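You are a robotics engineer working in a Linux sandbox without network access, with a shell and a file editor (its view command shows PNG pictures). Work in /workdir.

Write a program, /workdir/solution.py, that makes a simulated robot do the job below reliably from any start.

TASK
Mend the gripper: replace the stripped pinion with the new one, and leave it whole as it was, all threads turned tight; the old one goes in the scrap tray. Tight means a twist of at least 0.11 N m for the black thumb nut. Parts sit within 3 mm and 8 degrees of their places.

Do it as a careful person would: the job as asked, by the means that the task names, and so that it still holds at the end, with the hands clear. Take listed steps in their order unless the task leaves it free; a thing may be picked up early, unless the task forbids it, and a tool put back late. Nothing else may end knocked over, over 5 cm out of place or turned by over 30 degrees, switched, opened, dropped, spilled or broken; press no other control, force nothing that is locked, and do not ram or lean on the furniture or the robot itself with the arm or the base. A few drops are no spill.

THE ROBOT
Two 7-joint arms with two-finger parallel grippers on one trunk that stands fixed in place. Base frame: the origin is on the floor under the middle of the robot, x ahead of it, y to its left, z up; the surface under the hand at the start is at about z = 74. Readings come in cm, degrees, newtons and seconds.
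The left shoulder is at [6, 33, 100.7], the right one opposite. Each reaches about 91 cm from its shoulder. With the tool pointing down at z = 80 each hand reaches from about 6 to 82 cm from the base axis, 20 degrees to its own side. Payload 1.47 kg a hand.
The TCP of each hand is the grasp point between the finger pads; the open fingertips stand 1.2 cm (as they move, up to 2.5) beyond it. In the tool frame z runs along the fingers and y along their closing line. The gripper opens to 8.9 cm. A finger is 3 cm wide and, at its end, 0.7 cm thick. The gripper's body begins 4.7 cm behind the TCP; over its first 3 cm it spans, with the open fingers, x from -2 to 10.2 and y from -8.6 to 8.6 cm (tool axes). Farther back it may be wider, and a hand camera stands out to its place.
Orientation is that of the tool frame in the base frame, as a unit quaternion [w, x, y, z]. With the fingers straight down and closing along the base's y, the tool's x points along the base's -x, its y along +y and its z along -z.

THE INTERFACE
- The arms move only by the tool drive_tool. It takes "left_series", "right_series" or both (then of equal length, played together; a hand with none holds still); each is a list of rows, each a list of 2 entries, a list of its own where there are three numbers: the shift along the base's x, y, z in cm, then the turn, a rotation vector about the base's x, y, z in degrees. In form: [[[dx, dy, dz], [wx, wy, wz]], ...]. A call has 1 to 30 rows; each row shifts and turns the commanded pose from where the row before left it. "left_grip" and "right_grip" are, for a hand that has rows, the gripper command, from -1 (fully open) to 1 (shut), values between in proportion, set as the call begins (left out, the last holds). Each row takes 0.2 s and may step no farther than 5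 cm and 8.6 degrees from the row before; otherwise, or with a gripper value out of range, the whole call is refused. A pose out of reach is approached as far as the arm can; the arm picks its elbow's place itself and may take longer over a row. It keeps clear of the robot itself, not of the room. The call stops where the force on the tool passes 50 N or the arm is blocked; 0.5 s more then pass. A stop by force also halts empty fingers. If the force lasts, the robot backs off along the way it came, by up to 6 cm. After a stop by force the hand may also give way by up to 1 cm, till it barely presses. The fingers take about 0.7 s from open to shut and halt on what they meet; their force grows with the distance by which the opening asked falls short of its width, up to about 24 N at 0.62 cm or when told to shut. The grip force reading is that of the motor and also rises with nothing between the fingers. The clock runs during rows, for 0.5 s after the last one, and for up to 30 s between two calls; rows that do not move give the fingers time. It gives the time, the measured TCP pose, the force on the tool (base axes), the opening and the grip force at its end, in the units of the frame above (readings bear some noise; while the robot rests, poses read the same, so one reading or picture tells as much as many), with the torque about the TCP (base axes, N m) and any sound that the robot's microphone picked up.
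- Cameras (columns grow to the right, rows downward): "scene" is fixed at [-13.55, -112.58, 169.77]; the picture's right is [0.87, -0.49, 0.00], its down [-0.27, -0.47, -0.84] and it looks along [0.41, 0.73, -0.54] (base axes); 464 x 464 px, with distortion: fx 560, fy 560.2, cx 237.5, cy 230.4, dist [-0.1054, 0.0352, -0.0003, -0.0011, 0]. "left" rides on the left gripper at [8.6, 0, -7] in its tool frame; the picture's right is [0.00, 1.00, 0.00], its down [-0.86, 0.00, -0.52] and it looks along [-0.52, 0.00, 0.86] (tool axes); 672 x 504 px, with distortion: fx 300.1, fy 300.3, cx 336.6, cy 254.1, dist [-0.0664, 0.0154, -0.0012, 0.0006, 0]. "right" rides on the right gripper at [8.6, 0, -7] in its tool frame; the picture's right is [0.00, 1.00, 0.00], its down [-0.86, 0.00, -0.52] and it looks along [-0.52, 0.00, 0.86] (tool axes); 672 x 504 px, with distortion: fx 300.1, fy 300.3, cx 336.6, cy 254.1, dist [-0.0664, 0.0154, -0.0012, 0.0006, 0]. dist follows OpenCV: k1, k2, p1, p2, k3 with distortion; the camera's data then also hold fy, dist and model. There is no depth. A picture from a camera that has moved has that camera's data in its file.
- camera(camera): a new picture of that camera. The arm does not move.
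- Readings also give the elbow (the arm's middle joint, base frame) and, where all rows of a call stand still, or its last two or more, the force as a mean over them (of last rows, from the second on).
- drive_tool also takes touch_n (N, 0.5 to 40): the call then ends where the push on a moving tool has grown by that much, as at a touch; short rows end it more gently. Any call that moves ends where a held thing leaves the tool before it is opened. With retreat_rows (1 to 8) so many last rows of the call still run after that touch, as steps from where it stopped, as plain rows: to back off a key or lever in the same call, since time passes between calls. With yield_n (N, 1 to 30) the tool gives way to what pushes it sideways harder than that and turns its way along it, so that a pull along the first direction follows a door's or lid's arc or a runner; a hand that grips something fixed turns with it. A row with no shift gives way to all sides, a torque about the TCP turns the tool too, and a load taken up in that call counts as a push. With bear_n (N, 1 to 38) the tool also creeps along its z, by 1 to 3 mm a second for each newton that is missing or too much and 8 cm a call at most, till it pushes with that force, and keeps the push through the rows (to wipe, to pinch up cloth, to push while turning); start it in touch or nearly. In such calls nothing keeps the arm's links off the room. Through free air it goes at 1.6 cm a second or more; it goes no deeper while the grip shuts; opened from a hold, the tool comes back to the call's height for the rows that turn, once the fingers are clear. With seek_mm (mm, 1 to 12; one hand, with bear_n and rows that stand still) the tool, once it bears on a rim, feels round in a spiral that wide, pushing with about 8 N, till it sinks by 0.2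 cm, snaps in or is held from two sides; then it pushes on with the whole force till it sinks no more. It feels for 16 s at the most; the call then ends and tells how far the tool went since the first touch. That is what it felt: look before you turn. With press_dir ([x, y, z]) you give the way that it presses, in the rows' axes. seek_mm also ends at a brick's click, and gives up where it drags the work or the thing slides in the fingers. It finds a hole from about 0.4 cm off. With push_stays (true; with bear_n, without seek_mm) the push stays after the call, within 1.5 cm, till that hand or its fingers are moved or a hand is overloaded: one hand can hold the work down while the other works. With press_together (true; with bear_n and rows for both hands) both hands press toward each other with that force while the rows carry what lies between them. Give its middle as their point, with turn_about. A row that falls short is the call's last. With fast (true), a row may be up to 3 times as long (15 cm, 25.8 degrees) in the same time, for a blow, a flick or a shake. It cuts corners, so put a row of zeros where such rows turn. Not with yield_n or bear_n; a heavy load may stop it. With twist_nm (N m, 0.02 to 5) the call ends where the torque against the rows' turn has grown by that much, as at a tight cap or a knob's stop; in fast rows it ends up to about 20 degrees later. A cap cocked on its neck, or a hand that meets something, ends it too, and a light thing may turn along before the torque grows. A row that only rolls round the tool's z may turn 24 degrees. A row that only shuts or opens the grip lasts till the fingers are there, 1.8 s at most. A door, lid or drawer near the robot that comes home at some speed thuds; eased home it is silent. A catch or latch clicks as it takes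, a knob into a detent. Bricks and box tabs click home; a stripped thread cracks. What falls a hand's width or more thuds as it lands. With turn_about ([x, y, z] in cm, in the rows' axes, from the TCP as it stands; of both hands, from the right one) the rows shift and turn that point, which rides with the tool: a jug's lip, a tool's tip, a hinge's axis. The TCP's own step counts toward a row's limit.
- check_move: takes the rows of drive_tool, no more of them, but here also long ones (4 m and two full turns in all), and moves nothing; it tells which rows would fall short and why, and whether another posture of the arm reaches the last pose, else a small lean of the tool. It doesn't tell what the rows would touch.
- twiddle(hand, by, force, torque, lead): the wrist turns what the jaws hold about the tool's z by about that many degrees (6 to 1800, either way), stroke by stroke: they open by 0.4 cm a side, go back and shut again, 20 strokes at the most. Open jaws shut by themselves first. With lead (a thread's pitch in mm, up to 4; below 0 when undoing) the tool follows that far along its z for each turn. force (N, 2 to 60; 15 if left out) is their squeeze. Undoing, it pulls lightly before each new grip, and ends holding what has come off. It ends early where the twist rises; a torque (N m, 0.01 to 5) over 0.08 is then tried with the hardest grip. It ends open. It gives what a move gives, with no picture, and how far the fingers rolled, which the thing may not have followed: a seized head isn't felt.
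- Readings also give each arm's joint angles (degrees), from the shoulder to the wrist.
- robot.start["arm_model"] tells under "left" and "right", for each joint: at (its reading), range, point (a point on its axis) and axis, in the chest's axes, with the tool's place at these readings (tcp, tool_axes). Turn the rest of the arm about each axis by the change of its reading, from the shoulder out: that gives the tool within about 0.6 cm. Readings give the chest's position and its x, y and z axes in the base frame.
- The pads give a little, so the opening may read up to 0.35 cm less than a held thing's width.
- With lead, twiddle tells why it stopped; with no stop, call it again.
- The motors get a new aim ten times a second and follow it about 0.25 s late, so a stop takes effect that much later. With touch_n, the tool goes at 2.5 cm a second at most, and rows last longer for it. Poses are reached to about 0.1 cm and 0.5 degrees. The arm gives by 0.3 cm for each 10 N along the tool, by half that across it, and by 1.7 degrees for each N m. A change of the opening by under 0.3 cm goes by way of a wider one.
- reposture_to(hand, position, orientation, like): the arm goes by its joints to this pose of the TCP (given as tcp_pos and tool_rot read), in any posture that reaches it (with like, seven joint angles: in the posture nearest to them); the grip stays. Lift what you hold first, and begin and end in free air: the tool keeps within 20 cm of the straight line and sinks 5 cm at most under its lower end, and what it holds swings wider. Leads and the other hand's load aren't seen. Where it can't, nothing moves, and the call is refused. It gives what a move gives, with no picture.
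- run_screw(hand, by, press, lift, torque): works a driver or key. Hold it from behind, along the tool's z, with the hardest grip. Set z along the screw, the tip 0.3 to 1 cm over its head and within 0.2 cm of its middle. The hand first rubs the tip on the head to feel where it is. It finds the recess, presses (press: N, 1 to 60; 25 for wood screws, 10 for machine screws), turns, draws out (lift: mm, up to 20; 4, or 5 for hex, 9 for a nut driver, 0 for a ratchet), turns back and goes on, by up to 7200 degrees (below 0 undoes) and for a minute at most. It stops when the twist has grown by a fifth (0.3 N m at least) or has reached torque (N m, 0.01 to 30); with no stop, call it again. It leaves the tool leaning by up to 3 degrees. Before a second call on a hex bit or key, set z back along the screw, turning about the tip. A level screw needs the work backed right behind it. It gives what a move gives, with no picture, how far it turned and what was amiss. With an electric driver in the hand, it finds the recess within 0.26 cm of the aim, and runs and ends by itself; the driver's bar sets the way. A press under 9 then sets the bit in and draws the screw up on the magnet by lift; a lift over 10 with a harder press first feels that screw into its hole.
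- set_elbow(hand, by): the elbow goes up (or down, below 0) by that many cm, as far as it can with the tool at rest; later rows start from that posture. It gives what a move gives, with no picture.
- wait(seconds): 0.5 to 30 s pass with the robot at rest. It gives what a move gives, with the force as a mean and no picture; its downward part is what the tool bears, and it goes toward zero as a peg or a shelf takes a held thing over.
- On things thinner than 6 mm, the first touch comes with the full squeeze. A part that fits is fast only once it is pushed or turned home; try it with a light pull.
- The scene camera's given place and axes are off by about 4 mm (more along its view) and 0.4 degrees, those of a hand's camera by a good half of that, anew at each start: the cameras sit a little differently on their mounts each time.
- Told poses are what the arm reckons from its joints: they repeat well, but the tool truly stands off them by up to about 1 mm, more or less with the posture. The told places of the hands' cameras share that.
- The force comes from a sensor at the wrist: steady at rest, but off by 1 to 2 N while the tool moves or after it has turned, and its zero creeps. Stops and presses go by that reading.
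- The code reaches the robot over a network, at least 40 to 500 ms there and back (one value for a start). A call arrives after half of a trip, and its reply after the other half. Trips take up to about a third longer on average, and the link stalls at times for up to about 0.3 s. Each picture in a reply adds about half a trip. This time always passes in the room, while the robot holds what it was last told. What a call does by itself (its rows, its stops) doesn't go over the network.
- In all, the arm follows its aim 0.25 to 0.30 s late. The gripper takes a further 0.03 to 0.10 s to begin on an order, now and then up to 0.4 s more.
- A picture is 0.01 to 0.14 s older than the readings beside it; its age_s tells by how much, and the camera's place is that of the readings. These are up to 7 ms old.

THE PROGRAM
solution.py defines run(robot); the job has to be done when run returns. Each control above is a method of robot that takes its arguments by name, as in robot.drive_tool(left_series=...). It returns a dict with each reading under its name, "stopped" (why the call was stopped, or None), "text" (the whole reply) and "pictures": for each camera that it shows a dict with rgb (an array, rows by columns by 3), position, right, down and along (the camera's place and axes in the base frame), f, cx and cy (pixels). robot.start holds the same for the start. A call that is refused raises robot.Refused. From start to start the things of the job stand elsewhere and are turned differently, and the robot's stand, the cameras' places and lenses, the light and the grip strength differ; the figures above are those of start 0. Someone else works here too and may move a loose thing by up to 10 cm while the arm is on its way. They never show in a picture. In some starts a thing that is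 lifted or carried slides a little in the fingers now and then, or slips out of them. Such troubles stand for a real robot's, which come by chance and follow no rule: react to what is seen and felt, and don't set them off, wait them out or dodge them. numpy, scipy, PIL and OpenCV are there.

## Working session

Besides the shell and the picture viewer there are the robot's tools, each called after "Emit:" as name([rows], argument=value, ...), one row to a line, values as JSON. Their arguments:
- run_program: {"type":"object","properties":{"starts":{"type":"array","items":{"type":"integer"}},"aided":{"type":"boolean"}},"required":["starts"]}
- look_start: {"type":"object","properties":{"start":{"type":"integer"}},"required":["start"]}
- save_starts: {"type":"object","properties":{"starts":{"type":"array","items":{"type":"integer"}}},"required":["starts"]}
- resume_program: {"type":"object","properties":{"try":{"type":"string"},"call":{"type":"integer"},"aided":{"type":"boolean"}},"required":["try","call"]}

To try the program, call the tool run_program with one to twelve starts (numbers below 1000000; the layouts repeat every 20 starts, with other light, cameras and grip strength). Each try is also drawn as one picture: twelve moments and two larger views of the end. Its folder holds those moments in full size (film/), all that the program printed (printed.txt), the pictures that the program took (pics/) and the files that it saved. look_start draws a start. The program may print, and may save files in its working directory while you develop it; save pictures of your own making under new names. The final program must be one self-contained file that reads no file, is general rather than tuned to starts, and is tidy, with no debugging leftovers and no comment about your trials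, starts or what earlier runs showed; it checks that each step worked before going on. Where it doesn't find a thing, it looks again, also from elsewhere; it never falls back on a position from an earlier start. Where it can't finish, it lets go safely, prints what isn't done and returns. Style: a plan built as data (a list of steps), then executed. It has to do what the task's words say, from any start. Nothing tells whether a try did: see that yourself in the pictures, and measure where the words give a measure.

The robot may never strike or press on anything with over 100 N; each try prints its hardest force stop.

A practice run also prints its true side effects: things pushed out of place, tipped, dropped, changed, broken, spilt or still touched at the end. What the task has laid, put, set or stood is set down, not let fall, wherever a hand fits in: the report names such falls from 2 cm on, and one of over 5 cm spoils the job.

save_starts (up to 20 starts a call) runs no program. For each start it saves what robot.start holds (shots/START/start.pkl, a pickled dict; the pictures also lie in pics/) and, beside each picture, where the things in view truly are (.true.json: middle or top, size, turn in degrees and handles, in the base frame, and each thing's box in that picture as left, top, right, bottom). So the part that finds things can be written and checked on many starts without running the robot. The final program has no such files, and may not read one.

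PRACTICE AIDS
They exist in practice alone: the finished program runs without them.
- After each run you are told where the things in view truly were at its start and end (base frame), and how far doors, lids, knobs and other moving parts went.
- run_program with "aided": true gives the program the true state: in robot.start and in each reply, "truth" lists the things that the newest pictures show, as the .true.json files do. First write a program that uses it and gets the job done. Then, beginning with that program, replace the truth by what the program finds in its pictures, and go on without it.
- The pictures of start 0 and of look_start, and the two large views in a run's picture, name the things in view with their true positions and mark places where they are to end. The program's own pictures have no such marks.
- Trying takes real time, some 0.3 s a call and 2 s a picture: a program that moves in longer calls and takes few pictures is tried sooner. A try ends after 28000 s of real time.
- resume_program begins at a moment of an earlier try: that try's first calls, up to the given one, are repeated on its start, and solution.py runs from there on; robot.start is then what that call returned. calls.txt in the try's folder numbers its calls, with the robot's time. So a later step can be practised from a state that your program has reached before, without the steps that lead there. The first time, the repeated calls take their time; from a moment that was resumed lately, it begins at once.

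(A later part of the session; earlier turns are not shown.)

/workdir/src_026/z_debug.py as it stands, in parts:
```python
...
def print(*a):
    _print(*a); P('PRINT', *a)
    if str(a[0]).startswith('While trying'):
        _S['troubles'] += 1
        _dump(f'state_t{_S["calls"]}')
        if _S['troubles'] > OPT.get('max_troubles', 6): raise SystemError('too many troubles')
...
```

```bash
cd /workdir && sed -n 1330,1772p solution.py
```

```text
        arm = self.arms[part.side or self.nearer(part.at)]
        grasp = self.grasp(arm, part)
        on_its_side = part.side * (part.at - self.body.at)[1] > 2.5 and part.side * arm.coordinates(grasp)[3] > 160
        return not (tilt_of(part.pose) < 8 and part.at[2] < self.mat_z + 0.6 and (on_its_side or not part.side)
                    and arm.reaches(grasp) and self.room(arm, [grasp], part.opening, part) > 0.3)

    def pinches(self, part):
        """Tool poses that would pinch the part as it lies, each with its merit and the width between the pads.

        The best ones close squarely on the part and let the hand turn it upright; the others only fetch it out."""
        for point, line, width in part.pinches:
            angles, steepest = (ALL_ROUND, 0.2) if line is None else ((line, line + 180), 0.72)
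            square = [(part.pose @ pose(yaw=angle))[:3, 0] for angle in angles]
            lines = [(closing, 5) for closing in square if abs(closing[2]) < steepest]
            lines += [((self.body.pose @ pose(yaw=angle))[:3, 0], 0) for angle in range(0, 360, 30)]
            stances = product((-40, -33, -25, 0, 25, 40, 48), (-1, 0, 1), (0.15, 0.45, 0.8))
            for (closing, merit), (lean, aside, depth) in product(lines, stances):
                heading, roll = np.degrees([np.arctan2(-closing[0], closing[1]), np.arcsin(closing[2])])
                T = (pose(carry(part.pose, point), heading, roll=roll) @ pose(pitch=180 + lean) @
                     pose([aside, 0, depth - tip_length(width)]))
                held = inverse(T) @ part.pose
                x, y, z = carry(held, part.shape.points).T
                between = y[(np.abs(x) < 1.6) & (z < tip_length(width) + 0.1)]
                if not len(between) or hand_shape(width).lowest(T) < self.mat_z + 0.08:
                    continue
                span, righted = max(2 * np.abs(between).max(), width), pose(pitch=righting_pitch(held)) @ DOWN
                tilt = tilt_of(righted @ held)
                fall = max(part.shape.lowest(righted @ held) - hand_shape(width).lowest(righted), 0)
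                merit += depth - abs(lean) / 80 - abs(roll) / 30 - 0.2 * abs(aside) - (span - width) - 0.7 * fall
                merit -= max(tilt - (0 if part.period else 30), 0) / 22 + (tilt > 110)
                if span < FULL_GAP - 1.4:
                    yield merit, T, round(span, 1)

    def clears(self, T, gap, needed, without=None):
        """Whether the empty hand, at this pose, stays that far from the things on the mat."""
        hand = Thing("hand", hand_shape(gap), T)
        things = [thing for thing in [*self.scene, self.leaflet] if thing is not without]
        return all(a.shape.distances(carry(inverse(a.pose), b.points)).min() > needed
                   for thing in things for a, b in ((hand, thing), (thing, hand)) if a.shape.solids)

    def best_pinch(self, part):
        """The arm, its way to the part and its opening, for taking the part up as it lies."""
        own = part.side or self.nearer(part.at)
        choices = [(merit + 0.5 * (arm.side == own) + self.rng.uniform(0, 0.25), arm, T, span)
                   for merit, T, span in self.pinches(part) for arm in self.arms.values() if arm.reaches(T)]
        choices.sort(key=lambda choice: -choice[0])
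        for needed, (_, arm, T, span), spare in product((0.25, 0.05), choices, (1.4, 0.7)):
            way = [raised(T @ pose(UP * -3), 4), T @ pose(UP * -3), T @ pose(UP * -1.5), T]
            if (self.clears(T, span, 0, part) and all(self.clears(U, span + spare, needed) for U in way[::-1])
                    and arm.can_pass(*self.route(arm, way[0]), T)):
                return arm, way, span + spare
        raise Trouble(f"the {part.name} lies where no hand can grip it")

    def rescue(self, part):
        """Take a part up as it lies, turn it as upright as the hand can, and put it on a free spot."""
        self.stand_clear()
        arm, way, gap = self.best_pinch(part)
        arm.grip(gap)
        self.travel(arm, way[0])
        arm.move(*way[1:], pace=0.4, touch=4)
        if length(arm.tool.at - way[-1][:3, 3]) > 0.4:
            self.lose(part, "cannot be reached: the hand met something")
        arm.grip(0)
        if arm.gap < 0.8:
            self.lose(part, "is not between the fingers as it should be")
        part.put(part.pose, arm.tool)
        arm.load, arm.load_width, arm.load_measured = part, arm.gap, False
        if not arm.move(way[1], way[0], pace=0.3, touch=3):
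            self.release(arm)
            self.lose(part, "is caught")
        self.park(arm)

    def free_hands(self):
        """Bring the working hand into free air, with whatever it still holds laid on the mat."""
        for arm in self.arms.values():
            if arm is not self.steadier and arm.aim[2] < self.mat_z + 15:
                with suppress(Trouble):
                    if not arm.load:
                        arm.grip(max(arm.gap + 0.8, 2.5))
                    arm.shift(-arm.tool.pose[:3, 2] * (3 if arm.load else LOOK_HEIGHT), pace=0.5, touch=15)
            if arm.load and arm.cramped:
                self.withdraw(arm)
            if arm.load:
                self.park(self.alone(arm.side))

    def recover(self):
        self.free_hands()
        self.stand_clear()
        if all(arm.calibrated for arm in self.arms.values()):
            self.find_lost()
            for part in self.parts * 3:
                if self.astray(part):
                    self.rescue(part)


# ---------------------------------------------------------------- the steps of the job

TIGHTEN_TO = 0.11 + 0.05  # N m: what the task asks, and a margin for the scatter of the wrist's readings


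class Mender(Rescuer):
    """The steps of the job. Each checks its outcome, raises Trouble if it is amiss, and can be begun again."""

    def spot_gripper(self, views):
        """Place the body roughly where the views agree on two orange fingers above teal. Gives whether they do."""
        orange, teal = (chart(views, {colour: 3 / len(views)}, CELLS + UP * (self.mat_z + z), self.mat_points)[0] ** 3
                        for colour, z in (("orange", 7.5), ("teal", 4.5)))
        blades = [np.roll(cv2.blur(orange, (7, 7)), round(side * POST[1] / CELL), axis=0) for side in (1, -1)]
        score = blades[0] * blades[1] * cv2.blur(teal, (round(12 / CELL), round(16 / CELL)))
        self.body.lost = score.max() < 30
        if not self.body.lost:
            self.body.put(pose(CELLS.reshape(-1, 3)[score.argmax()] + UP * self.mat_z))
        return not self.body.lost

    def find_gripper(self):
        """Look in the first pictures, then from above several places on the bench."""
        pictures = self.robot.start["pictures"]
        views = [self.view(arm, pictures[arm.name]) for arm in self.arms.values()] + [View(pictures["scene"])]
        places = self.mat_points.mean(axis=0) + [[0, 0, 0], [0, 18, 0], [0, -18, 0], [14, 0, 0]]
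        looks = (self.look_round(self.alone(self.nearer(at)), at, CLEAR_HEIGHT) for at in places)
        if not (self.spot_gripper(views) or any(map(self.spot_gripper, looks))):
            raise Trouble("the gripper cannot be found")

    def touch_mat(self, arm):
        free = cv2.distanceTransform(self.bare.astype(np.uint8), cv2.DIST_L2, 3) * CELL
        spots = CELLS[::3, ::3][free[::3, ::3] > 3.5] + UP * (self.mat_z + tip_length(1.8))
        for spot in spots[np.argsort(length(spots - self.body.at - [-10, 14 * arm.side, 0]))]:
            goal = pose(spot, arm.side * OUTWARD) @ DOWN
            if self.room(arm, [goal], FULL_GAP) > 1.5:
                break
        else:
            raise Trouble("there is no bare spot on the mat")
        self.travel(arm, raised(goal, 3.5))
        arm.grip(1.8)
        if arm.move(raised(goal, 0.6), pace=0.5, touch=4):
            arm.move(raised(goal, -1.5), pace=0.1, touch=2)
        z = arm.tool.at[2] - tip_length(1.8) - 0.03
        arm.shift(UP * 3.5)
        if abs(z - self.mat_z) > 0.35:
            self.bare[length((CELLS - spot)[..., :2]) < 4] = False
            raise Trouble("the hand came down on something other than the mat")
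        self.mat_z = z

    def calibrate(self, side):
        """Find how the hand's camera really sits, from pictures of the gripper taken from all sides."""
        arm, body = self.arms[side], self.body
        if body.lost:
            self.find_gripper()
        self.stand_clear()
        arm.mount.local = np.eye(4)
        views = self.look_round(arm, body.at, 15.7)
        seen = []
        for view in views:
            soft, turned = view.blurred(2.5), [body.pose @ pose(yaw=yaw) for yaw in (-3, 0, 3)]
            guesses = [T for z in np.linspace(-1.2, 1.2, 9)
                       for T in soft.sweep(body, turned, grid(1.2, 0.2) + z * UP, self.scene)[:1]]
            seen.append(best_fit([view], body, guesses, [0.3, 0.3, 0.3, 0.5, 0.5, 3], self.scene)[0])
        middle = np.median([T[:3, 3] for T in seen], axis=0)
        body.put(pose([*middle[:2], self.mat_z], np.median([yaw_of(T) for T in seen])))
        arm.move(body.pose @ end(side) @ pose([-2 * side, 8, 14], OUTWARD) @ DOWN)
        views.append(self.look(arm))
        shown = [body, self.cover, self.old_pinion, *self.nuts.values(), *self.fingers.values()]
        free = {arm.mount: [0.3, 0.3, 0.3, 0.4, 0.4, 0.4]}
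        refine(views, free, shown, reaches=(12, 10, 8, 6, 5, 4))
        free[body] = [0.1, 0.1, 0.0, 0.2, 0.2, 0.5]
        free.update({finger: [0.1, 0.1, 0.03, 1, 2, 1] for finger in self.fingers.values()})
        refine(views, free, shown, reaches=(4, 3, 3, 2, 2, 1.5, 1.5))
        if min(view.support(body, self.scene) for view in views) < SEEN:
            self.spot_gripper(views)
            raise Trouble("the pictures of the gripper do not agree")
        self.map_mat(views)
        for part in (self.tray, self.new_pinion):
            part.lost = True
            self.identify(views, part)
        self.touch_mat(arm)
        body.local[2, 3] = self.mat_z
        refine(views, free, shown, reaches=(6, 4, 3, 2, 1.5, 1.5))
        arm.calibrated = True

    def pull_finger(self, side):
        finger = self.fingers[side]
        if self.mounted(finger):
            arm = self.steadied(side)
            self.take(arm, finger)
            if not arm.shift(UP * 1.6, pace=0.12, touch=25):
                self.release(arm, self.body)
                raise Trouble(f"the {finger.name} does not come off")
            self.park(arm)

    def nut_stroke(self, arm):
        """The lowest and highest yaw of a stroke that suits the wrist and keeps clear of the other hand."""
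        far = min(315, arm.side * arm.aim[3] + WRIST_LIMIT - arm.wrist)
        return sorted([arm.side * ACROSS, arm.side * far])

    def nut_grip(self, nut, rise):
        """Where the TCP grips a nut that stands this far up its stud."""
        return carry(self.body.pose @ nut.seat, UP * (rise + nut.grip + tip_length(nut.width)))

    def reach_nut(self, arm, nut, stroke_end):
        """Put the open fingers round the nut, at one end of a stroke. Gives how far up its stud it stands."""
        self.approach(arm, nut)
        arm.move(pose(self.nut_grip(nut, 2.2), arm.aim[3]) @ DOWN)
        self.confirm(self.look(arm), self.body, nut)
        rise = float(np.clip(nut.offset[2], 0, THREAD_LENGTH))
        self.reach_down(arm, nut, pose(self.nut_grip(nut, rise), stroke_end(self.nut_stroke(arm))) @ DOWN)
        return rise

    def undo_nut(self, side):
        nut = self.nuts[side]
        if not self.mounted(nut):
            return
        arm = self.steadied(side)
        rise = self.reach_nut(arm, nut, min)
        while rise < 2 * THREAD_LENGTH:
            low, high = self.nut_stroke(arm)
            rise += THREAD_PITCH * (high - low) / 360
            grip = self.nut_grip(nut, min(rise, THREAD_LENGTH))
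            arm.roll(high - arm.aim[3], gap=0)
            self.check_grip(arm, nut)
            if rise > THREAD_LENGTH + 0.03:
                if arm.shift(UP * 0.7, pace=0.1, touch=4):
                    nut.put(pose(arm.tool.at - UP * (nut.grip + tip_length(nut.width))))
                    self.check_grip(arm, nut)
                    self.hold(arm, nut)
                    arm.shift(UP * 1.0)
                    return self.park(arm)
                arm.move(pose(grip, high) @ DOWN)
            arm.roll(low - arm.aim[3], gap=2.4, to=grip)
        raise Trouble(f"the {nut.name} does not come off")

    def lift_cover(self):
        if self.mounted(self.cover):
            self.cover.side = self.cover.side or -self.nearer(self.new_pinion.at)
            arm = self.alone(self.cover.side)
            self.pick_up(arm, self.cover)
            self.park(arm)

    def scrap_pinion(self):
        pinion, tray = self.old_pinion, self.tray
        arm = self.alone(self.nearer(tray.at))
        self.pick_up(arm, pinion)

        def place(yaw):
            return pose([*tray.at[:2], self.mat_z + TRAY_FLOOR], yaw)

        def merit(yaw):
            goal = place(yaw) @ self.standing(arm)
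            room = min(self.room(arm, [goal], pinion.opening, tray), 1.5)
            return 10 * arm.reaches(goal) + room - abs(arm.coordinates(goal)[3] - arm.aim[3]) / 300

        yaw = max(ALL_ROUND, key=merit)
        self.travel(arm, raised(place(yaw), 7) @ self.standing(arm))
        self.confirm(self.look(arm), tray)
        self.set_down(arm, place(yaw))
        if not self.sight(self.look(arm), tray):
            pinion.lost = True
            self.lose(tray, "has been moved")
        pinion.put(pinion.pose, tray)

    def gauge_racks(self, arm):
        """Measure both racks. Gives how far out from its place each one stands."""
        self.travel(arm, level(self.body.pose) @ pose([0, 0, 12], arm.side * ACROSS) @ DOWN)
        arm.grip(FULL_GAP)
        self.confirm(self.look(arm), self.body, *self.racks.values())
        return [rack.offset[1] for rack in self.racks.values()]

    def centre_racks(self, arm):
        """Slide a rack that was gauged off its place back there, by closing the hand on its post."""
        for _ in range(4):
            rack = max(self.racks.values(), key=lambda rack: abs(rack.offset[1]))
            if abs(rack.offset[1]) < 0.14:
                return
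            at = carry(self.body.pose @ end(rack.side), [POST[0] + 1.15, POST[1], COVER_TOP + 0.3 + tip_length(1)])
            arm.grip(1.6 + 2 * abs(rack.offset[1]))
            self.reach_down(arm, rack, pose(at, arm.aim[3]) @ DOWN)
            arm.grip(1.0)
            arm.grip(1.8)
            arm.shift(UP * 3, pace=1.5)
            self.gauge_racks(arm)
        raise Trouble("the racks do not stay in their places")

    def fit_pinion(self):
        """Mesh the pinion with both racks in their places: it then has a tooth pointing at each."""
        pinion, arm = self.new_pinion, self.alone(self.nearer(self.new_pinion.at))
        if not self.mounted(pinion):
            self.gauge_racks(arm)
            self.centre_racks(arm)
            self.pick_up(arm, pinion)
            tooth = 360 / TEETH
            yaw = tooth * round((arm.side * (OUTWARD - tooth / 2) + yaw_of(DOWN @ pinion.local)) / tooth)
            mesh = np.degrees(np.mean([rack.offset[1] for rack in self.racks.values()]) / PITCH_RADIUS)
            self.insert(arm, lambda view: pinion.seat @ pose(yaw=yaw + mesh))
            arm.roll(-mesh)
            self.release(arm, self.body)
            self.rise_and_confirm(arm, pinion)
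        if np.ptp(self.gauge_racks(arm)) > 0.3 or pinion.offset[2] > 0.2:
            self.pick_up(arm, pinion)
            self.park(arm)
            raise Trouble("the pinion does not mesh evenly with the racks")
        self.centre_racks(arm)

    def fit_cover(self):
        cover = self.cover
        if not self.mounted(cover):
            arm = self.alone(cover.side)
            self.pick_up(arm, cover)
            self.insert(arm, lambda view: cover.seat)
            self.release(arm, self.body)
            self.rise_and_confirm(arm, cover)
        if cover.offset[2] > 0.2:
            self.lift_cover()
            raise Trouble("the cover does not go down on its seat")

    def screw_down(self, arm, nut):
        """Turn the nut on till three strokes, each from a fresh grip, have met the twist. Gives whether they did."""
        rise, firm = self.reach_nut(arm, nut, max), 0
        while rise > -0.3:
            start, (low, high) = arm.aim[3], self.nut_stroke(arm)
            pace = 23.5 if rise > 0.03 and not firm else 8
            if not arm.roll(low - start, gap=0, to=arm.aim[:3] - 0.1 * UP, pace=pace, twist_nm=TIGHTEN_TO):
                firm += 1
                if firm == 3:
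                    return True
                arm.roll(max(low - arm.aim[3], -70), pace=3)
            self.check_grip(arm, nut)
            rise -= THREAD_PITCH * (start - arm.aim[3]) / 360
            arm.roll(high - arm.aim[3], gap=2.4, to=self.nut_grip(nut, max(rise, 0) + 0.1))
        return False

    def fit_nut(self, side):
        nut, arm = self.nuts[side], self.steadied(side)
        if not self.mounted(nut):
            self.pick_up(arm, nut)
            yaw = OUTWARD + yaw_of(DOWN @ nut.local)
            self.insert(arm, lambda view: nut.seat @ pose(yaw=yaw))
            self.release(arm, self.body)
        tight = self.screw_down(arm, nut)
        arm.grip(nut.opening)
        self.rise_and_confirm(arm, nut)
        if nut.offset[2] > 0.2:
            self.undo_nut(side)
            raise Trouble(f"the {nut.name} does not run down its thread")
        if not tight:
            self.take(arm, nut)
            if not arm.shift(UP * 1.9, pace=0.1, touch=4):
                self.release(arm, self.body)
                raise Trouble(f"the {nut.name} is not tight yet")
            self.park(arm)
            nut.put(nut.pose @ nut.upturn)
            raise Trouble(f"the {nut.name} has not taken the thread: it needs turning over")

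    def fit_finger(self, side):
        finger, rack, arm = self.fingers[side], self.racks[side], self.steadied(side)

        def over_post(view):
            if view:
                self.confirm(view, rack)
            top = carry(inverse(rack.seat) @ rack.local, UP * POST_HEIGHT)
            return finger.seat @ pose(top * [1, 1, 0])

        if self.mounted(finger):
            self.take(arm, finger)
        else:
            self.pick_up(arm, finger)
            self.insert(arm, over_post)
        if "snap" not in arm.heard:
            arm.shift(UP * -(self.height_over_seat(finger) + 0.8), pace=0.1, touch=15)
        if "snap" not in arm.heard:
            if arm.shift(UP * 0.6, pace=0.06, touch=3):
                raise Trouble(f"the {finger.name} does not hold on its post")
            arm.shift(UP * -1.2, pace=0.1, touch=15)
        self.release(arm, self.body)
        self.rise_and_confirm(arm, finger)
        if finger.offset[2] > 0.25:
            raise Trouble(f"the {finger.name} is not down on its post")

    def inspect(self):
        """Measure the whole gripper from all sides. Slide its fingers back if they have moved along their slots."""
        views = self.look_round(self.alone(1), self.body.at, 15.7)
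        parts = [*self.fingers.values(), *self.nuts.values(), self.cover, self.new_pinion]
        self.confirm(views[-1], self.body, *parts[:2])
        refine(views, {self.body: ON_MAT, **{part: part.play for part in parts}}, [self.body, *parts])
        outward = np.mean([finger.offset[1] for finger in parts[:2]])
        if abs(outward) > 0.15:
            arm = self.steadied(1)
            self.take(arm, self.fingers[1])
            arm.shift(-outward * self.body.pose[:3, 1], pace=0.1, touch=6)
            self.release(arm, self.body)
            raise Trouble("the fingers had moved along their slots")
        for part in parts:
            if not self.mounted(part) or length(part.offset) > 0.3 or tilt_of(part.local) > 8:
                raise Trouble(f"the {part.name} is off its place")


LEFT, RIGHT = 1, -1
ATTEMPTS = 12
PLAN = [
    ("find the gripper", Mender.find_gripper),
    ("calibrate the right camera", Mender.calibrate, RIGHT),
    ("calibrate the left camera", Mender.calibrate, LEFT),
    ("find the tray and the new pinion", Mender.find_lost),
    ("pull off the left finger", Mender.pull_finger, LEFT),
    ("pull off the right finger", Mender.pull_finger, RIGHT),
    ("undo the right nut", Mender.undo_nut, RIGHT),
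    ("undo the left nut", Mender.undo_nut, LEFT),
    ("lift off the cover", Mender.lift_cover),
    ("put the stripped pinion in the scrap tray", Mender.scrap_pinion),
    ("fit the new pinion", Mender.fit_pinion),
    ("fit the cover", Mender.fit_cover),
    ("fit and tighten the left nut", Mender.fit_nut, LEFT),
    ("fit and tighten the right nut", Mender.fit_nut, RIGHT),
    ("press on the right finger", Mender.fit_finger, RIGHT),
    ("press on the left finger", Mender.fit_finger, LEFT),
    ("inspect the gripper", Mender.inspect),
    ("take the hands away", Mender.stand_clear),
]


def attempt(mender, name, action, *arguments):
    """Carry out one step, setting things right and beginning it again if it goes wrong."""
    for count in range(ATTEMPTS):
        try:
            if count:
                mender.recover()
            action(mender, *arguments)
            return True
        except Trouble as trouble:
            print(f"While trying to {name}: {trouble}")
    return False


def run(robot):
    mender = Mender(robot)
    for number, step in enumerate(PLAN):
        if not attempt(mender, *step):
            print("Not done: " + "; ".join(name for name, *_ in PLAN[number:]) + ".")
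            for wind_up in (mender.free_hands, mender.stand_clear) * 2:
                try:
                    wind_up()
                except Trouble as trouble:
                    print(f"While letting go: {trouble}")
            return
    print("The gripper is mended and the stripped pinion is in the scrap tray.")
```

```bash
cd /workdir && sed -i 's/\btrial\b/proxy/g' src/c_vision.py src/e_bench.py && python3 build.py final && grep -c trial solution.py; awk 'length>120' solution.py | wc -l; python3 -c "import solution; print(len(solution.PLAN))"; python3 -m pyflakes solution.py 2>&1 | head; cp -r src src_027; cp solution.py solution_027.py
```

```text
1772 lines
0
0
18
python3.13: No module named pyflakes
```

Emit:
run_program(starts=[112,113,114,115,116,117,118,119,120,121,122,123], aided=false)

```text
start 112: the program ran to its end; ended at 1206 s after 576 calls; force stops 0; side effects: none; picture: runs/027_start112/film.png
truly, at the start (base frame, cm): new pinion middle [48.3, 29.1, 76.0], turned -52.0 degrees; grey gear cover middle [48.0, 3.0, 80.6], turned -90.0 degrees; white toothed rack middle [46.2, 1.7, 80.2], turned -90.0 degrees; orange gripper finger middle [47.3, -0.4, 83.7], turned -90.0 degrees; black thumb nut middle [50.3, -1.8, 80.8], turned -90.0 degrees; orange gripper finger middle [48.7, 6.4, 83.7], turned 90.0 degrees; black thumb nut middle [45.7, 7.8, 80.8], turned -90.0 degrees; stripped pinion middle [48.0, 2.9, 80.2], turned -90.0 degrees; scrap tray top [36.2, 13.0, 75.2], turned -173.0 degrees; scrap tray middle [36.2, 13.0, 75.9], turned -173.0 degrees; teal gripper body middle [48.0, 3.0, 77.8], turned -90.0 degrees; grey work mat middle [44.5, 3.0, 74.9], turned -90.0 degrees
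truly, at the end (base frame, cm): new pinion middle [48.2, 2.5, 80.2], turned -61.0 degrees; grey gear cover middle [48.2, 2.5, 80.6], turned -91.0 degrees; white toothed rack middle [46.3, 1.0, 80.2], turned -90.0 degrees; white toothed rack middle [50.1, 3.8, 80.2], turned 89.0 degrees; orange gripper finger middle [47.4, -1.1, 83.7], turned -91.0 degrees; black thumb nut middle [50.4, -2.3, 80.8], turned -89.0 degrees; orange gripper finger middle [49.1, 5.9, 83.7], turned 89.0 degrees; black thumb nut middle [46.0, 7.3, 80.8], turned -96.0 degrees; stripped pinion middle [36.4, 12.9, 76.4], turned -96.0 degrees; scrap tray top [36.3, 13.1, 75.2], turned -173.0 degrees; scrap tray middle [36.3, 13.1, 75.9], turned -173.0 degrees
While trying to inspect the gripper: the fingers had moved along their slots
The gripper is mended and the stripped pinion is in the scrap tray.

start 113: the program ran to its end; ended at 1316 s after 583 calls; force stops 0; side effects: none; picture: runs/027_start113/film.png
truly, at the start (base frame, cm): new pinion middle [63.5, 2.3, 76.0], turned 154.0 degrees; grey gear cover middle [53.0, 8.0, 80.6], turned -90.0 degrees; white toothed rack middle [51.1, 6.7, 80.2], turned -90.0 degrees; orange gripper finger middle [52.3, 4.6, 83.7], turned -90.0 degrees; black thumb nut middle [55.3, 3.2, 80.8], turned -90.0 degrees; orange gripper finger middle [53.7, 11.4, 83.7], turned 90.0 degrees; black thumb nut middle [50.7, 12.8, 80.8], turned -90.0 degrees; stripped pinion middle [53.0, 7.9, 80.2], turned -90.0 degrees; scrap tray top [51.5, -14.5, 75.2], turned -90.0 degrees; teal gripper body middle [53.0, 8.0, 77.8], turned -90.0 degrees; grey work mat middle [49.5, 8.0, 74.9], turned -90.0 degrees; scrap tray middle [51.5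, -14.5, 75.9], turned -90.0 degrees
truly, at the end (base frame, cm): new pinion middle [53.5, 7.5, 80.2], turned 146.0 degrees; grey gear cover middle [53.5, 7.5, 80.6], turned -92.0 degrees; white toothed rack middle [51.5, 6.0, 80.2], turned -92.0 degrees; white toothed rack middle [55.4, 8.8, 80.2], turned 87.0 degrees; orange gripper finger middle [52.6, 3.9, 83.7], turned -91.0 degrees; black thumb nut middle [55.6, 2.6, 80.8], turned -112.0 degrees; orange gripper finger middle [54.5, 10.9, 83.7], turned 90.0 degrees; black thumb nut middle [51.3, 12.4, 80.8], turned -72.0 degrees; stripped pinion middle [51.4, -14.4, 76.4], turned -95.0 degrees; scrap tray top [51.5, -14.4, 75.2], turned -90.0 degrees; scrap tray middle [51.5, -14.4, 75.9], turned -90.0 degrees; grey work mat middle [49.5, 8.1, 74.9], turned -90.0 degrees; teal gripper body middle [53.4, 7.5, 77.8], turned -92.0 degrees
While trying to fit the cover: the cover is not where it was
While trying to inspect the gripper: the fingers had moved along their slots
The gripper is mended and the stripped pinion is in the scrap tray.

start 114: the program ran to its end; ended at 1157 s after 638 calls; force stops 0; side effects: none; picture: runs/027_start114/film.png
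truly, at the start (base frame, cm): new pinion middle [47.1, 34.1, 76.0], turned 76.0 degrees; grey gear cover middle [43.0, 13.0, 80.6], turned -90.0 degrees; white toothed rack middle [41.1, 11.7, 80.2], turned -90.0 degrees; white toothed rack middle [44.8, 14.3, 80.2], turned 90.0 degrees; orange gripper finger middle [42.3, 9.6, 83.7], turned -90.0 degrees; black thumb nut middle [45.3, 8.2, 80.8], turned -90.0 degrees; orange gripper finger middle [43.7, 16.4, 83.7], turned 90.0 degrees; black thumb nut middle [40.7, 17.8, 80.8], turned -90.0 degrees; stripped pinion middle [43.0, 12.9, 80.2], turned -90.0 degrees; scrap tray top [41.5, -9.5, 75.2], turned -90.0 degrees; scrap tray middle [41.5, -9.5, 75.9], turned -90.0 degrees; teal gripper body middle [43.0, 13.0, 77.8], turned -90.0 degrees; grey work mat middle [39.5, 13.0, 74.9], turned -90.0 degrees; gripper leaflet middle [76.5, 5.3, 87.3], turned -76.0 degrees
truly, at the end (base frame, cm): new pinion middle [43.1, 13.0, 80.2], turned 40.0 degrees; grey gear cover middle [43.1, 13.0, 80.6], turned -92.0 degrees; white toothed rack middle [41.2, 11.7, 80.2], turned -92.0 degrees; white toothed rack middle [45.0, 14.3, 80.2], turned 88.0 degrees; orange gripper finger middle [42.3, 9.5, 83.7], turned -92.0 degrees; black thumb nut middle [45.2, 8.1, 80.8], turned 174.0 degrees; orange gripper finger middle [44.0, 16.4, 83.7], turned 88.0 degrees; black thumb nut middle [41.0, 17.8, 80.8], turned -146.0 degrees; stripped pinion middle [41.2, -9.4, 76.4], turned -101.0 degrees; scrap tray top [41.5, -9.5, 75.2], turned -90.0 degrees; scrap tray middle [41.5, -9.5, 75.9], turned -90.0 degrees; teal gripper body middle [43.1, 13.0, 77.8], turned -92.0 degrees; grey work mat middle [39.5, 13.0, 74.9], turned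 -90.0 degrees
While trying to fit the new pinion: the pinion does not mesh evenly with the racks
While trying to fit the new pinion: the new pinion is not between the fingers as it should be
The gripper is mended and the stripped pinion is in the scrap tray.

start 115: the program ran to its end; ended at 1113 s after 599 calls; force stops 0; side effects: none; picture: runs/027_start115/film.png
truly, at the start (base frame, cm): new pinion middle [48.5, 19.7, 76.0], turned -106.0 degrees; grey gear cover middle [43.0, -2.0, 80.6], turned -90.0 degrees; white toothed rack middle [41.2, -3.3, 80.2], turned -90.0 degrees; white toothed rack middle [44.8, -0.7, 80.2], turned 90.0 degrees; orange gripper finger middle [42.3, -5.4, 83.7], turned -90.0 degrees; black thumb nut middle [45.3, -6.8, 80.8], turned -90.0 degrees; orange gripper finger middle [43.7, 1.4, 83.7], turned 90.0 degrees; black thumb nut middle [40.7, 2.8, 80.8], turned -90.0 degrees; stripped pinion middle [43.0, -2.1, 80.2], turned -90.0 degrees; scrap tray top [41.5, -24.5, 75.2], turned -90.0 degrees; teal gripper body middle [43.0, -2.0, 77.8], turned -90.0 degrees; grey work mat middle [39.5, -2.0, 74.9], turned -90.0 degrees; scrap tray middle [41.5, -24.5, 75.9], turned -90.0 degrees; gripper leaflet middle [71.7, -7.7, 87.3], turned -81.0 degrees
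truly, at the end (base frame, cm): new pinion middle [42.8, -2.0, 80.2], turned -142.0 degrees; grey gear cover middle [42.9, -2.0, 80.6], turned -93.0 degrees; white toothed rack middle [40.9, -3.2, 80.2], turned -92.0 degrees; white toothed rack middle [44.8, -0.8, 80.2], turned 88.0 degrees; orange gripper finger middle [42.0, -5.4, 83.7], turned -93.0 degrees; black thumb nut middle [45.0, -6.9, 80.8], turned -148.0 degrees; orange gripper finger middle [43.7, 1.4, 83.7], turned 87.0 degrees; black thumb nut middle [40.7, 2.8, 80.8], turned -57.0 degrees; stripped pinion middle [41.4, -24.2, 76.4], turned -96.0 degrees; scrap tray top [41.5, -24.5, 75.2], turned -90.0 degrees; scrap tray middle [41.5, -24.5, 75.9], turned -90.0 degrees; teal gripper body middle [42.9, -2.0, 77.8], turned -92.0 degrees
While trying to fit the new pinion: the pinion does not mesh evenly with the racks
The gripper is mended and the stripped pinion is in the scrap tray.

start 116: the program ran to its end; ended at 1354 s after 628 calls; force stops 0; side effects: none; picture: runs/027_start116/film.png
truly, at the start (base frame, cm): new pinion middle [65.9, -1.8, 76.0], turned 82.0 degrees; grey gear cover middle [58.0, 3.0, 80.6], turned -90.0 degrees; orange gripper finger middle [57.3, -0.4, 83.7], turned -90.0 degrees; black thumb nut middle [60.3, -1.8, 80.8], turned -90.0 degrees; orange gripper finger middle [58.7, 6.4, 83.7], turned 90.0 degrees; black thumb nut middle [55.7, 7.8, 80.8], turned -90.0 degrees; stripped pinion middle [58.0, 2.9, 80.2], turned -90.0 degrees; scrap tray top [56.5, -19.5, 75.2], turned -90.0 degrees; teal gripper body middle [58.0, 3.0, 77.8], turned -90.0 degrees; scrap tray middle [56.5, -19.5, 75.9], turned -90.0 degrees; grey work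 mat middle [54.5, 3.0, 74.9], turned -90.0 degrees
truly, at the end (base frame, cm): new pinion middle [58.8, 2.5, 80.2], turned -139.0 degrees; grey gear cover middle [58.8, 2.5, 80.6], turned -91.0 degrees; white toothed rack middle [56.9, 1.1, 80.2], turned -90.0 degrees; white toothed rack middle [60.6, 3.8, 80.2], turned 89.0 degrees; orange gripper finger middle [58.0, -1.0, 83.7], turned -91.0 degrees; black thumb nut middle [61.0, -2.3, 80.8], turned -175.0 degrees; orange gripper finger middle [59.6, 5.9, 83.7], turned 89.0 degrees; black thumb nut middle [56.5, 7.3, 80.8], turned -43.0 degrees; stripped pinion middle [56.4, -19.5, 76.4], turned -104.0 degrees; scrap tray top [56.5, -19.4, 75.2], turned -90.0 degrees; scrap tray middle [56.5, -19.4, 75.9], turned -90.0 degrees
While trying to inspect the gripper: the fingers had moved along their slots
While trying to inspect the gripper: the fingers had moved along their slots
The gripper is mended and the stripped pinion is in the scrap tray.

start 117: the program ran to its end; ended at 1020 s after 540 calls; force stops 0; side effects: none; picture: runs/027_start117/film.png
truly, at the start (base frame, cm): new pinion middle [32.0, -7.1, 76.0], turned 117.0 degrees; grey gear cover middle [43.0, -7.0, 80.6], turned -90.0 degrees; white toothed rack middle [41.2, -8.3, 80.2], turned -90.0 degrees; orange gripper finger middle [42.3, -10.4, 83.7], turned -90.0 degrees; black thumb nut middle [45.3, -11.8, 80.8], turned -90.0 degrees; orange gripper finger middle [43.7, -3.6, 83.7], turned 90.0 degrees; black thumb nut middle [40.7, -2.2, 80.8], turned -90.0 degrees; stripped pinion middle [43.0, -7.1, 80.2], turned -90.0 degrees; scrap tray top [41.5, -29.5, 75.2], turned -90.0 degrees; scrap tray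 middle [41.5, -29.5, 75.9], turned -90.0 degrees; teal gripper body middle [43.0, -7.0, 77.8], turned -90.0 degrees; grey work mat middle [39.5, -7.0, 74.9], turned -90.0 degrees; gripper leaflet middle [74.1, -16.2, 87.3], turned -98.0 degrees
truly, at the end (base frame, cm): new pinion middle [43.0, -6.9, 80.2], turned 115.0 degrees; grey gear cover middle [42.9, -6.9, 80.6], turned -89.0 degrees; white toothed rack middle [41.1, -8.2, 80.2], turned -89.0 degrees; white toothed rack middle [44.8, -5.5, 80.2], turned 91.0 degrees; orange gripper finger middle [42.2, -10.3, 83.7], turned -89.0 degrees; black thumb nut middle [45.4, -11.6, 80.8], turned -141.0 degrees; orange gripper finger middle [43.6, -3.4, 83.7], turned 91.0 degrees; black thumb nut middle [40.6, -2.1, 80.8], turned -107.0 degrees; stripped pinion middle [41.7, -29.2, 76.4], turned -98.0 degrees; scrap tray top [41.6, -29.5, 75.2], turned -90.0 degrees; scrap tray middle [41.6, -29.5, 75.9], turned -90.0 degrees; teal gripper body middle [43.0, -6.9, 77.8], turned -89.0 degrees; grey work mat middle [39.6, -7.0, 74.9], turned -90.0 degrees
The gripper is mended and the stripped pinion is in the scrap tray.

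start 118: the program ran to its end; ended at 1769 s after 754 calls; force stops 0; side effects: none; picture: runs/027_start118/film.png
truly, at the start (base frame, cm): new pinion middle [67.1, 0.3, 76.0], turned -56.0 degrees; grey gear cover middle [58.0, 3.0, 80.6], turned -90.0 degrees; orange gripper finger middle [57.3, -0.4, 83.7], turned -90.0 degrees; black thumb nut middle [60.3, -1.8, 80.8], turned -90.0 degrees; orange gripper finger middle [58.7, 6.4, 83.7], turned 90.0 degrees; black thumb nut middle [55.7, 7.8, 80.8], turned -90.0 degrees; stripped pinion middle [58.0, 2.9, 80.2], turned -90.0 degrees; scrap tray top [56.5, -19.5, 75.2], turned -90.0 degrees; teal gripper body middle [58.0, 3.0, 77.8], turned -90.0 degrees; grey work mat middle [54.5, 3.0, 74.9], turned -90.0 degrees; scrap tray middle [56.5, -19.5, 75.9], turned -90.0 degrees
truly, at the end (base frame, cm): new pinion middle [59.0, 3.0, 80.2], turned -62.0 degrees; grey gear cover middle [59.0, 3.0, 80.6], turned -91.0 degrees; white toothed rack middle [57.1, 1.7, 80.2], turned -91.0 degrees; white toothed rack middle [60.9, 4.4, 80.2], turned 89.0 degrees; orange gripper finger middle [58.2, -0.4, 83.7], turned -90.0 degrees; black thumb nut middle [61.2, -1.8, 80.8], turned 37.0 degrees; orange gripper finger middle [59.8, 6.6, 83.7], turned 89.0 degrees; black thumb nut middle [56.7, 7.9, 80.8], turned -55.0 degrees; stripped pinion middle [56.5, -19.8, 76.4], turned -99.0 degrees; scrap tray top [56.5, -19.5, 75.2], turned -90.0 degrees; scrap tray middle [56.5, -19.5, 75.9], turned -90.0 degrees
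While trying to fit and tighten the right nut: the right nut is not where it was
While trying to fit and tighten the right nut: the right nut is caught
While trying to fit and tighten the right nut: the right nut has not taken the thread: it needs turning over
The gripper is mended and the stripped pinion is in the scrap tray.

start 119: the program ran to its end; ended at 1154 s after 581 calls; force stops 0; side effects: none; picture: runs/027_start119/film.png
truly, at the start (base frame, cm): new pinion middle [46.2, 31.6, 76.0], turned -123.0 degrees; grey gear cover middle [43.0, 8.0, 80.6], turned -90.0 degrees; white toothed rack middle [41.1, 6.7, 80.2], turned -90.0 degrees; orange gripper finger middle [42.3, 4.6, 83.7], turned -90.0 degrees; black thumb nut middle [45.3, 3.2, 80.8], turned -90.0 degrees; orange gripper finger middle [43.7, 11.4, 83.7], turned 90.0 degrees; black thumb nut middle [40.7, 12.8, 80.8], turned -90.0 degrees; stripped pinion middle [43.0, 7.9, 80.2], turned -90.0 degrees; scrap tray top [41.5, -14.5, 75.2], turned -90.0 degrees; teal gripper body middle [43.0, 8.0, 77.8], turned -90.0 degrees; scrap tray middle [41.5, -14.5, 75.9], turned -90.0 degrees; grey work mat middle [39.5, 8.0, 74.9], turned -90.0 degrees
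truly, at the end (base frame, cm): new pinion middle [43.5, 7.9, 80.2], turned -109.0 degrees; grey gear cover middle [43.5, 8.0, 80.6], turned -89.0 degrees; white toothed rack middle [41.7, 6.4, 80.2], turned -89.0 degrees; white toothed rack middle [45.4, 9.4, 80.2], turned 91.0 degrees; orange gripper finger middle [42.9, 4.3, 83.7], turned -89.0 degrees; black thumb nut middle [45.9, 3.2, 80.8], turned -137.0 degrees; orange gripper finger middle [44.2, 11.4, 83.7], turned 90.0 degrees; black thumb nut middle [41.2, 12.7, 80.8], turned -114.0 degrees; stripped pinion middle [41.7, -14.3, 76.4], turned -98.0 degrees; scrap tray top [41.6, -14.4, 75.2], turned -90.0 degrees; scrap tray middle [41.6, -14.4, 75.9], turned -90.0 degrees; teal gripper body middle [43.5, 8.0, 77.8], turned -89.0 degrees; grey work mat middle [39.6, 8.1, 74.9], turned -90.0 degrees
While trying to inspect the gripper: the fingers had moved along their slots
The gripper is mended and the stripped pinion is in the scrap tray.

start 120: the program ran to its end; ended at 1180 s after 577 calls; force stops 0; side effects: none; picture: runs/027_start120/film.png
truly, at the start (base frame, cm): new pinion middle [55.7, 26.4, 76.0], turned 147.0 degrees; grey gear cover middle [48.0, 8.0, 80.6], turned -90.0 degrees; white toothed rack middle [49.8, 9.3, 80.2], turned 90.0 degrees; orange gripper finger middle [47.3, 4.6, 83.7], turned -90.0 degrees; black thumb nut middle [50.3, 3.2, 80.8], turned -90.0 degrees; orange gripper finger middle [48.7, 11.4, 83.7], turned 90.0 degrees; black thumb nut middle [45.7, 12.8, 80.8], turned -90.0 degrees; stripped pinion middle [48.0, 7.9, 80.2], turned -90.0 degrees; scrap tray top [46.5, -14.5, 75.2], turned -90.0 degrees; scrap tray middle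 [46.5, -14.5, 75.9], turned -90.0 degrees; teal gripper body middle [48.0, 8.0, 77.8], turned -90.0 degrees; grey work mat middle [44.5, 8.0, 74.9], turned -90.0 degrees
truly, at the end (base frame, cm): new pinion middle [47.8, 7.8, 80.2], turned 144.0 degrees; grey gear cover middle [47.8, 7.8, 80.6], turned -91.0 degrees; white toothed rack middle [45.9, 6.4, 80.2], turned -91.0 degrees; white toothed rack middle [49.7, 9.1, 80.2], turned 89.0 degrees; orange gripper finger middle [47.0, 4.3, 83.7], turned -91.0 degrees; black thumb nut middle [50.0, 2.9, 80.8], turned 178.0 degrees; orange gripper finger middle [48.6, 11.2, 83.7], turned 88.0 degrees; black thumb nut middle [45.6, 12.6, 80.8], turned -52.0 degrees; stripped pinion middle [46.4, -14.9, 76.4], turned -101.0 degrees; scrap tray top [46.6, -14.4, 75.2], turned -90.0 degrees; scrap tray middle [46.6, -14.4, 75.9], turned -90.0 degrees; teal gripper body middle [47.8, 7.8, 77.8], turned -91.0 degrees; grey work mat middle [44.5, 8.1, 74.9], turned -90.0 degrees
While trying to inspect the gripper: the fingers had moved along their slots
The gripper is mended and the stripped pinion is in the scrap tray.

start 121: the program ran to its end; ended at 1088 s after 555 calls; force stops 0; side effects: none; picture: runs/027_start121/film.png
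truly, at the start (base frame, cm): new pinion middle [42.2, 17.2, 76.0], turned 171.0 degrees; grey gear cover middle [48.0, 3.0, 80.6], turned -90.0 degrees; white toothed rack middle [46.2, 1.7, 80.2], turned -90.0 degrees; orange gripper finger middle [47.3, -0.4, 83.7], turned -90.0 degrees; black thumb nut middle [50.3, -1.8, 80.8], turned -90.0 degrees; orange gripper finger middle [48.7, 6.4, 83.7], turned 90.0 degrees; black thumb nut middle [45.7, 7.8, 80.8], turned -90.0 degrees; stripped pinion middle [48.0, 2.9, 80.2], turned -90.0 degrees; scrap tray top [46.5, -19.5, 75.2], turned -90.0 degrees; teal gripper body middle [48.0, 3.0, 77.8], turned -90.0 degrees; grey work mat middle [44.5, 3.0, 74.9], turned -90.0 degrees; scrap tray middle [46.5, -19.5, 75.9], turned -90.0 degrees; gripper leaflet middle [77.4, -3.0, 87.3], turned -81.0 degrees
truly, at the end (base frame, cm): new pinion middle [48.5, 3.2, 80.2], turned 159.0 degrees; grey gear cover middle [48.5, 3.2, 80.6], turned -91.0 degrees; white toothed rack middle [46.6, 2.1, 80.2], turned -91.0 degrees; white toothed rack middle [50.4, 4.3, 80.2], turned 89.0 degrees; orange gripper finger middle [47.7, -0.1, 83.7], turned -93.0 degrees; black thumb nut middle [50.7, -1.7, 80.8], turned 158.0 degrees; orange gripper finger middle [49.3, 6.4, 83.7], turned 89.0 degrees; black thumb nut middle [46.3, 8.0, 80.8], turned -103.0 degrees; stripped pinion middle [46.6, -19.3, 76.4], turned -92.0 degrees; scrap tray top [46.5, -19.5, 75.2], turned -90.0 degrees; scrap tray middle [46.5, -19.5, 75.9], turned -90.0 degrees; teal gripper body middle [48.5, 3.2, 77.8], turned -91.0 degrees
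While trying to inspect the gripper: the fingers had moved along their slots
The gripper is mended and the stripped pinion is in the scrap tray.

start 122: the program ran to its end; ended at 1174 s after 577 calls; force stops 0; side effects: none; picture: runs/027_start122/film.png
truly, at the start (base frame, cm): new pinion middle [34.4, 9.7, 76.0], turned -76.0 degrees; grey gear cover middle [43.0, 3.0, 80.6], turned -90.0 degrees; white toothed rack middle [41.2, 1.7, 80.2], turned -90.0 degrees; white toothed rack middle [44.8, 4.3, 80.2], turned 90.0 degrees; orange gripper finger middle [42.3, -0.4, 83.7], turned -90.0 degrees; black thumb nut middle [45.3, -1.8, 80.8], turned -90.0 degrees; orange gripper finger middle [43.7, 6.4, 83.7], turned 90.0 degrees; black thumb nut middle [40.7, 7.8, 80.8], turned -90.0 degrees; stripped pinion middle [43.0, 2.9, 80.2], turned -90.0 degrees; scrap tray top [41.5, -19.5, 75.2], turned -90.0 degrees; scrap tray middle [41.5, -19.5, 75.9], turned -90.0 degrees; teal gripper body middle [43.0, 3.0, 77.8], turned -90.0 degrees; grey work mat middle [39.5, 3.0, 74.9], turned -90.0 degrees; gripper leaflet middle [74.8, 0.5, 87.3], turned -74.0 degrees
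truly, at the end (base frame, cm): new pinion middle [43.3, 2.8, 80.2], turned -37.0 degrees; grey gear cover middle [43.4, 2.7, 80.6], turned -91.0 degrees; white toothed rack middle [41.5, 1.4, 80.2], turned -90.0 degrees; white toothed rack middle [45.2, 4.0, 80.2], turned 89.0 degrees; orange gripper finger middle [42.6, -0.8, 83.7], turned -91.0 degrees; black thumb nut middle [45.6, -2.1, 80.8], turned -125.0 degrees; orange gripper finger middle [44.2, 6.1, 83.7], turned 88.0 degrees; black thumb nut middle [41.1, 7.6, 80.8], turned -72.0 degrees; stripped pinion middle [41.3, -19.4, 76.4], turned -97.0 degrees; scrap tray top [41.5, -19.5, 75.2], turned -90.0 degrees; scrap tray middle [41.5, -19.5, 75.9], turned -90.0 degrees; teal gripper body middle [43.3, 2.8, 77.8], turned -91.0 degrees
While trying to undo the right nut: the right nut has slipped from the hand
While trying to inspect the gripper: the fingers had moved along their slots
The gripper is mended and the stripped pinion is in the scrap tray.

start 123: the program ran to its end; ended at 1287 s after 568 calls; force stops 0; side effects: none; picture: runs/027_start123/film.png
truly, at the start (base frame, cm): new pinion middle [49.4, 15.0, 76.0], turned 60.0 degrees; grey gear cover middle [48.0, 3.0, 80.6], turned -90.0 degrees; white toothed rack middle [46.2, 1.7, 80.2], turned -90.0 degrees; orange gripper finger middle [47.3, -0.4, 83.7], turned -90.0 degrees; black thumb nut middle [50.3, -1.8, 80.8], turned -90.0 degrees; orange gripper finger middle [48.7, 6.4, 83.7], turned 90.0 degrees; black thumb nut middle [45.7, 7.8, 80.8], turned -90.0 degrees; stripped pinion middle [48.0, 2.9, 80.2], turned -90.0 degrees; scrap tray top [46.5, -19.5, 75.2], turned -90.0 degrees; teal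 gripper body middle [48.0, 3.0, 77.8], turned -90.0 degrees; grey work mat middle [44.5, 3.0, 74.9], turned -90.0 degrees; scrap tray middle [46.5, -19.5, 75.9], turned -90.0 degrees; gripper leaflet middle [74.7, 4.6, 87.3], turned -94.0 degrees
truly, at the end (base frame, cm): new pinion middle [47.9, 2.8, 80.2], turned 45.0 degrees; grey gear cover middle [48.0, 2.8, 80.6], turned -89.0 degrees; white toothed rack middle [46.1, 1.3, 80.2], turned -89.0 degrees; white toothed rack middle [49.8, 4.2, 80.2], turned 91.0 degrees; orange gripper finger middle [47.3, -0.8, 83.7], turned -90.0 degrees; black thumb nut middle [50.3, -2.0, 80.8], turned -112.0 degrees; orange gripper finger middle [48.7, 6.3, 83.7], turned 90.0 degrees; black thumb nut middle [45.5, 7.5, 80.8], turned -111.0 degrees; stripped pinion middle [46.5, -19.4, 76.4], turned -96.0 degrees; scrap tray top [46.6, -19.5, 75.2], turned -90.0 degrees; scrap tray middle [46.6, -19.5, 75.9], turned -90.0 degrees; teal gripper body middle [47.9, 2.8, 77.8], turned -89.0 degrees
While trying to inspect the gripper: the fingers had moved along their slots
The gripper is mended and the stripped pinion is in the scrap tray.
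```

```bash
cd /workdir; ls runs/027_start119 runs/027_start119/film; ls runs/027_start119/pics | tail -8; tail -45 runs/027_start119/calls.txt | cut -c1-260
```

```text
runs/027_start119:
calls.txt
film
film.png
pics
printed.txt
solution.py

runs/027_start119/film:
00_0s.png
01_43s.png
02_88s.png
03_128s.png
04_187s.png
05_261s.png
06_405s.png
07_557s.png
08_727s.png
09_852s.png
10_998s.png
11_1154s.png
629_left.json
629_left.png
631_left.json
631_left.png
633_left.json
633_left.png
635_left.json
635_left.png
537 1071.4 s drive_tool
538 1071.8 s camera
539 1073.4 s drive_tool
540 1073.9 s camera
541 1075.5 s drive_tool
542 1075.9 s camera
543 1083.3 s drive_tool
544 1084.1 s drive_tool
545 1085.8 s reposture_to
546 1089.5 s drive_tool
547 1090.4 s drive_tool
548 1090.6 s camera
549 1094.0 s drive_tool
550 1097.3 s drive_tool
551 1099.1 s drive_tool
552 1100.3 s drive_tool
553 1103.7 s drive_tool
554 1105.0 s drive_tool
555 1105.1 s camera
556 1106.5 s drive_tool
557 1110.2 s drive_tool
558 1111.5 s drive_tool
559 1111.6 s camera
560 1113.4 s drive_tool
561 1114.5 s drive_tool
562 1115.6 s drive_tool
563 1118.7 s drive_tool
564 1122.0 s drive_tool
565 1122.9 s reposture_to
566 1125.0 s drive_tool
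567 1126.7 s drive_tool
568 1130.7 s drive_tool
569 1132.0 s reposture_to
570 1135.5 s drive_tool
571 1137.4 s drive_tool
572 1137.5 s camera
573 1139.1 s drive_tool
574 1139.6 s camera
575 1141.1 s drive_tool
576 1141.6 s camera
577 1143.2 s drive_tool
578 1143.6 s camera
579 1151.0 s drive_tool
580 1151.9 s drive_tool
581 1153.7 s reposture_to
```

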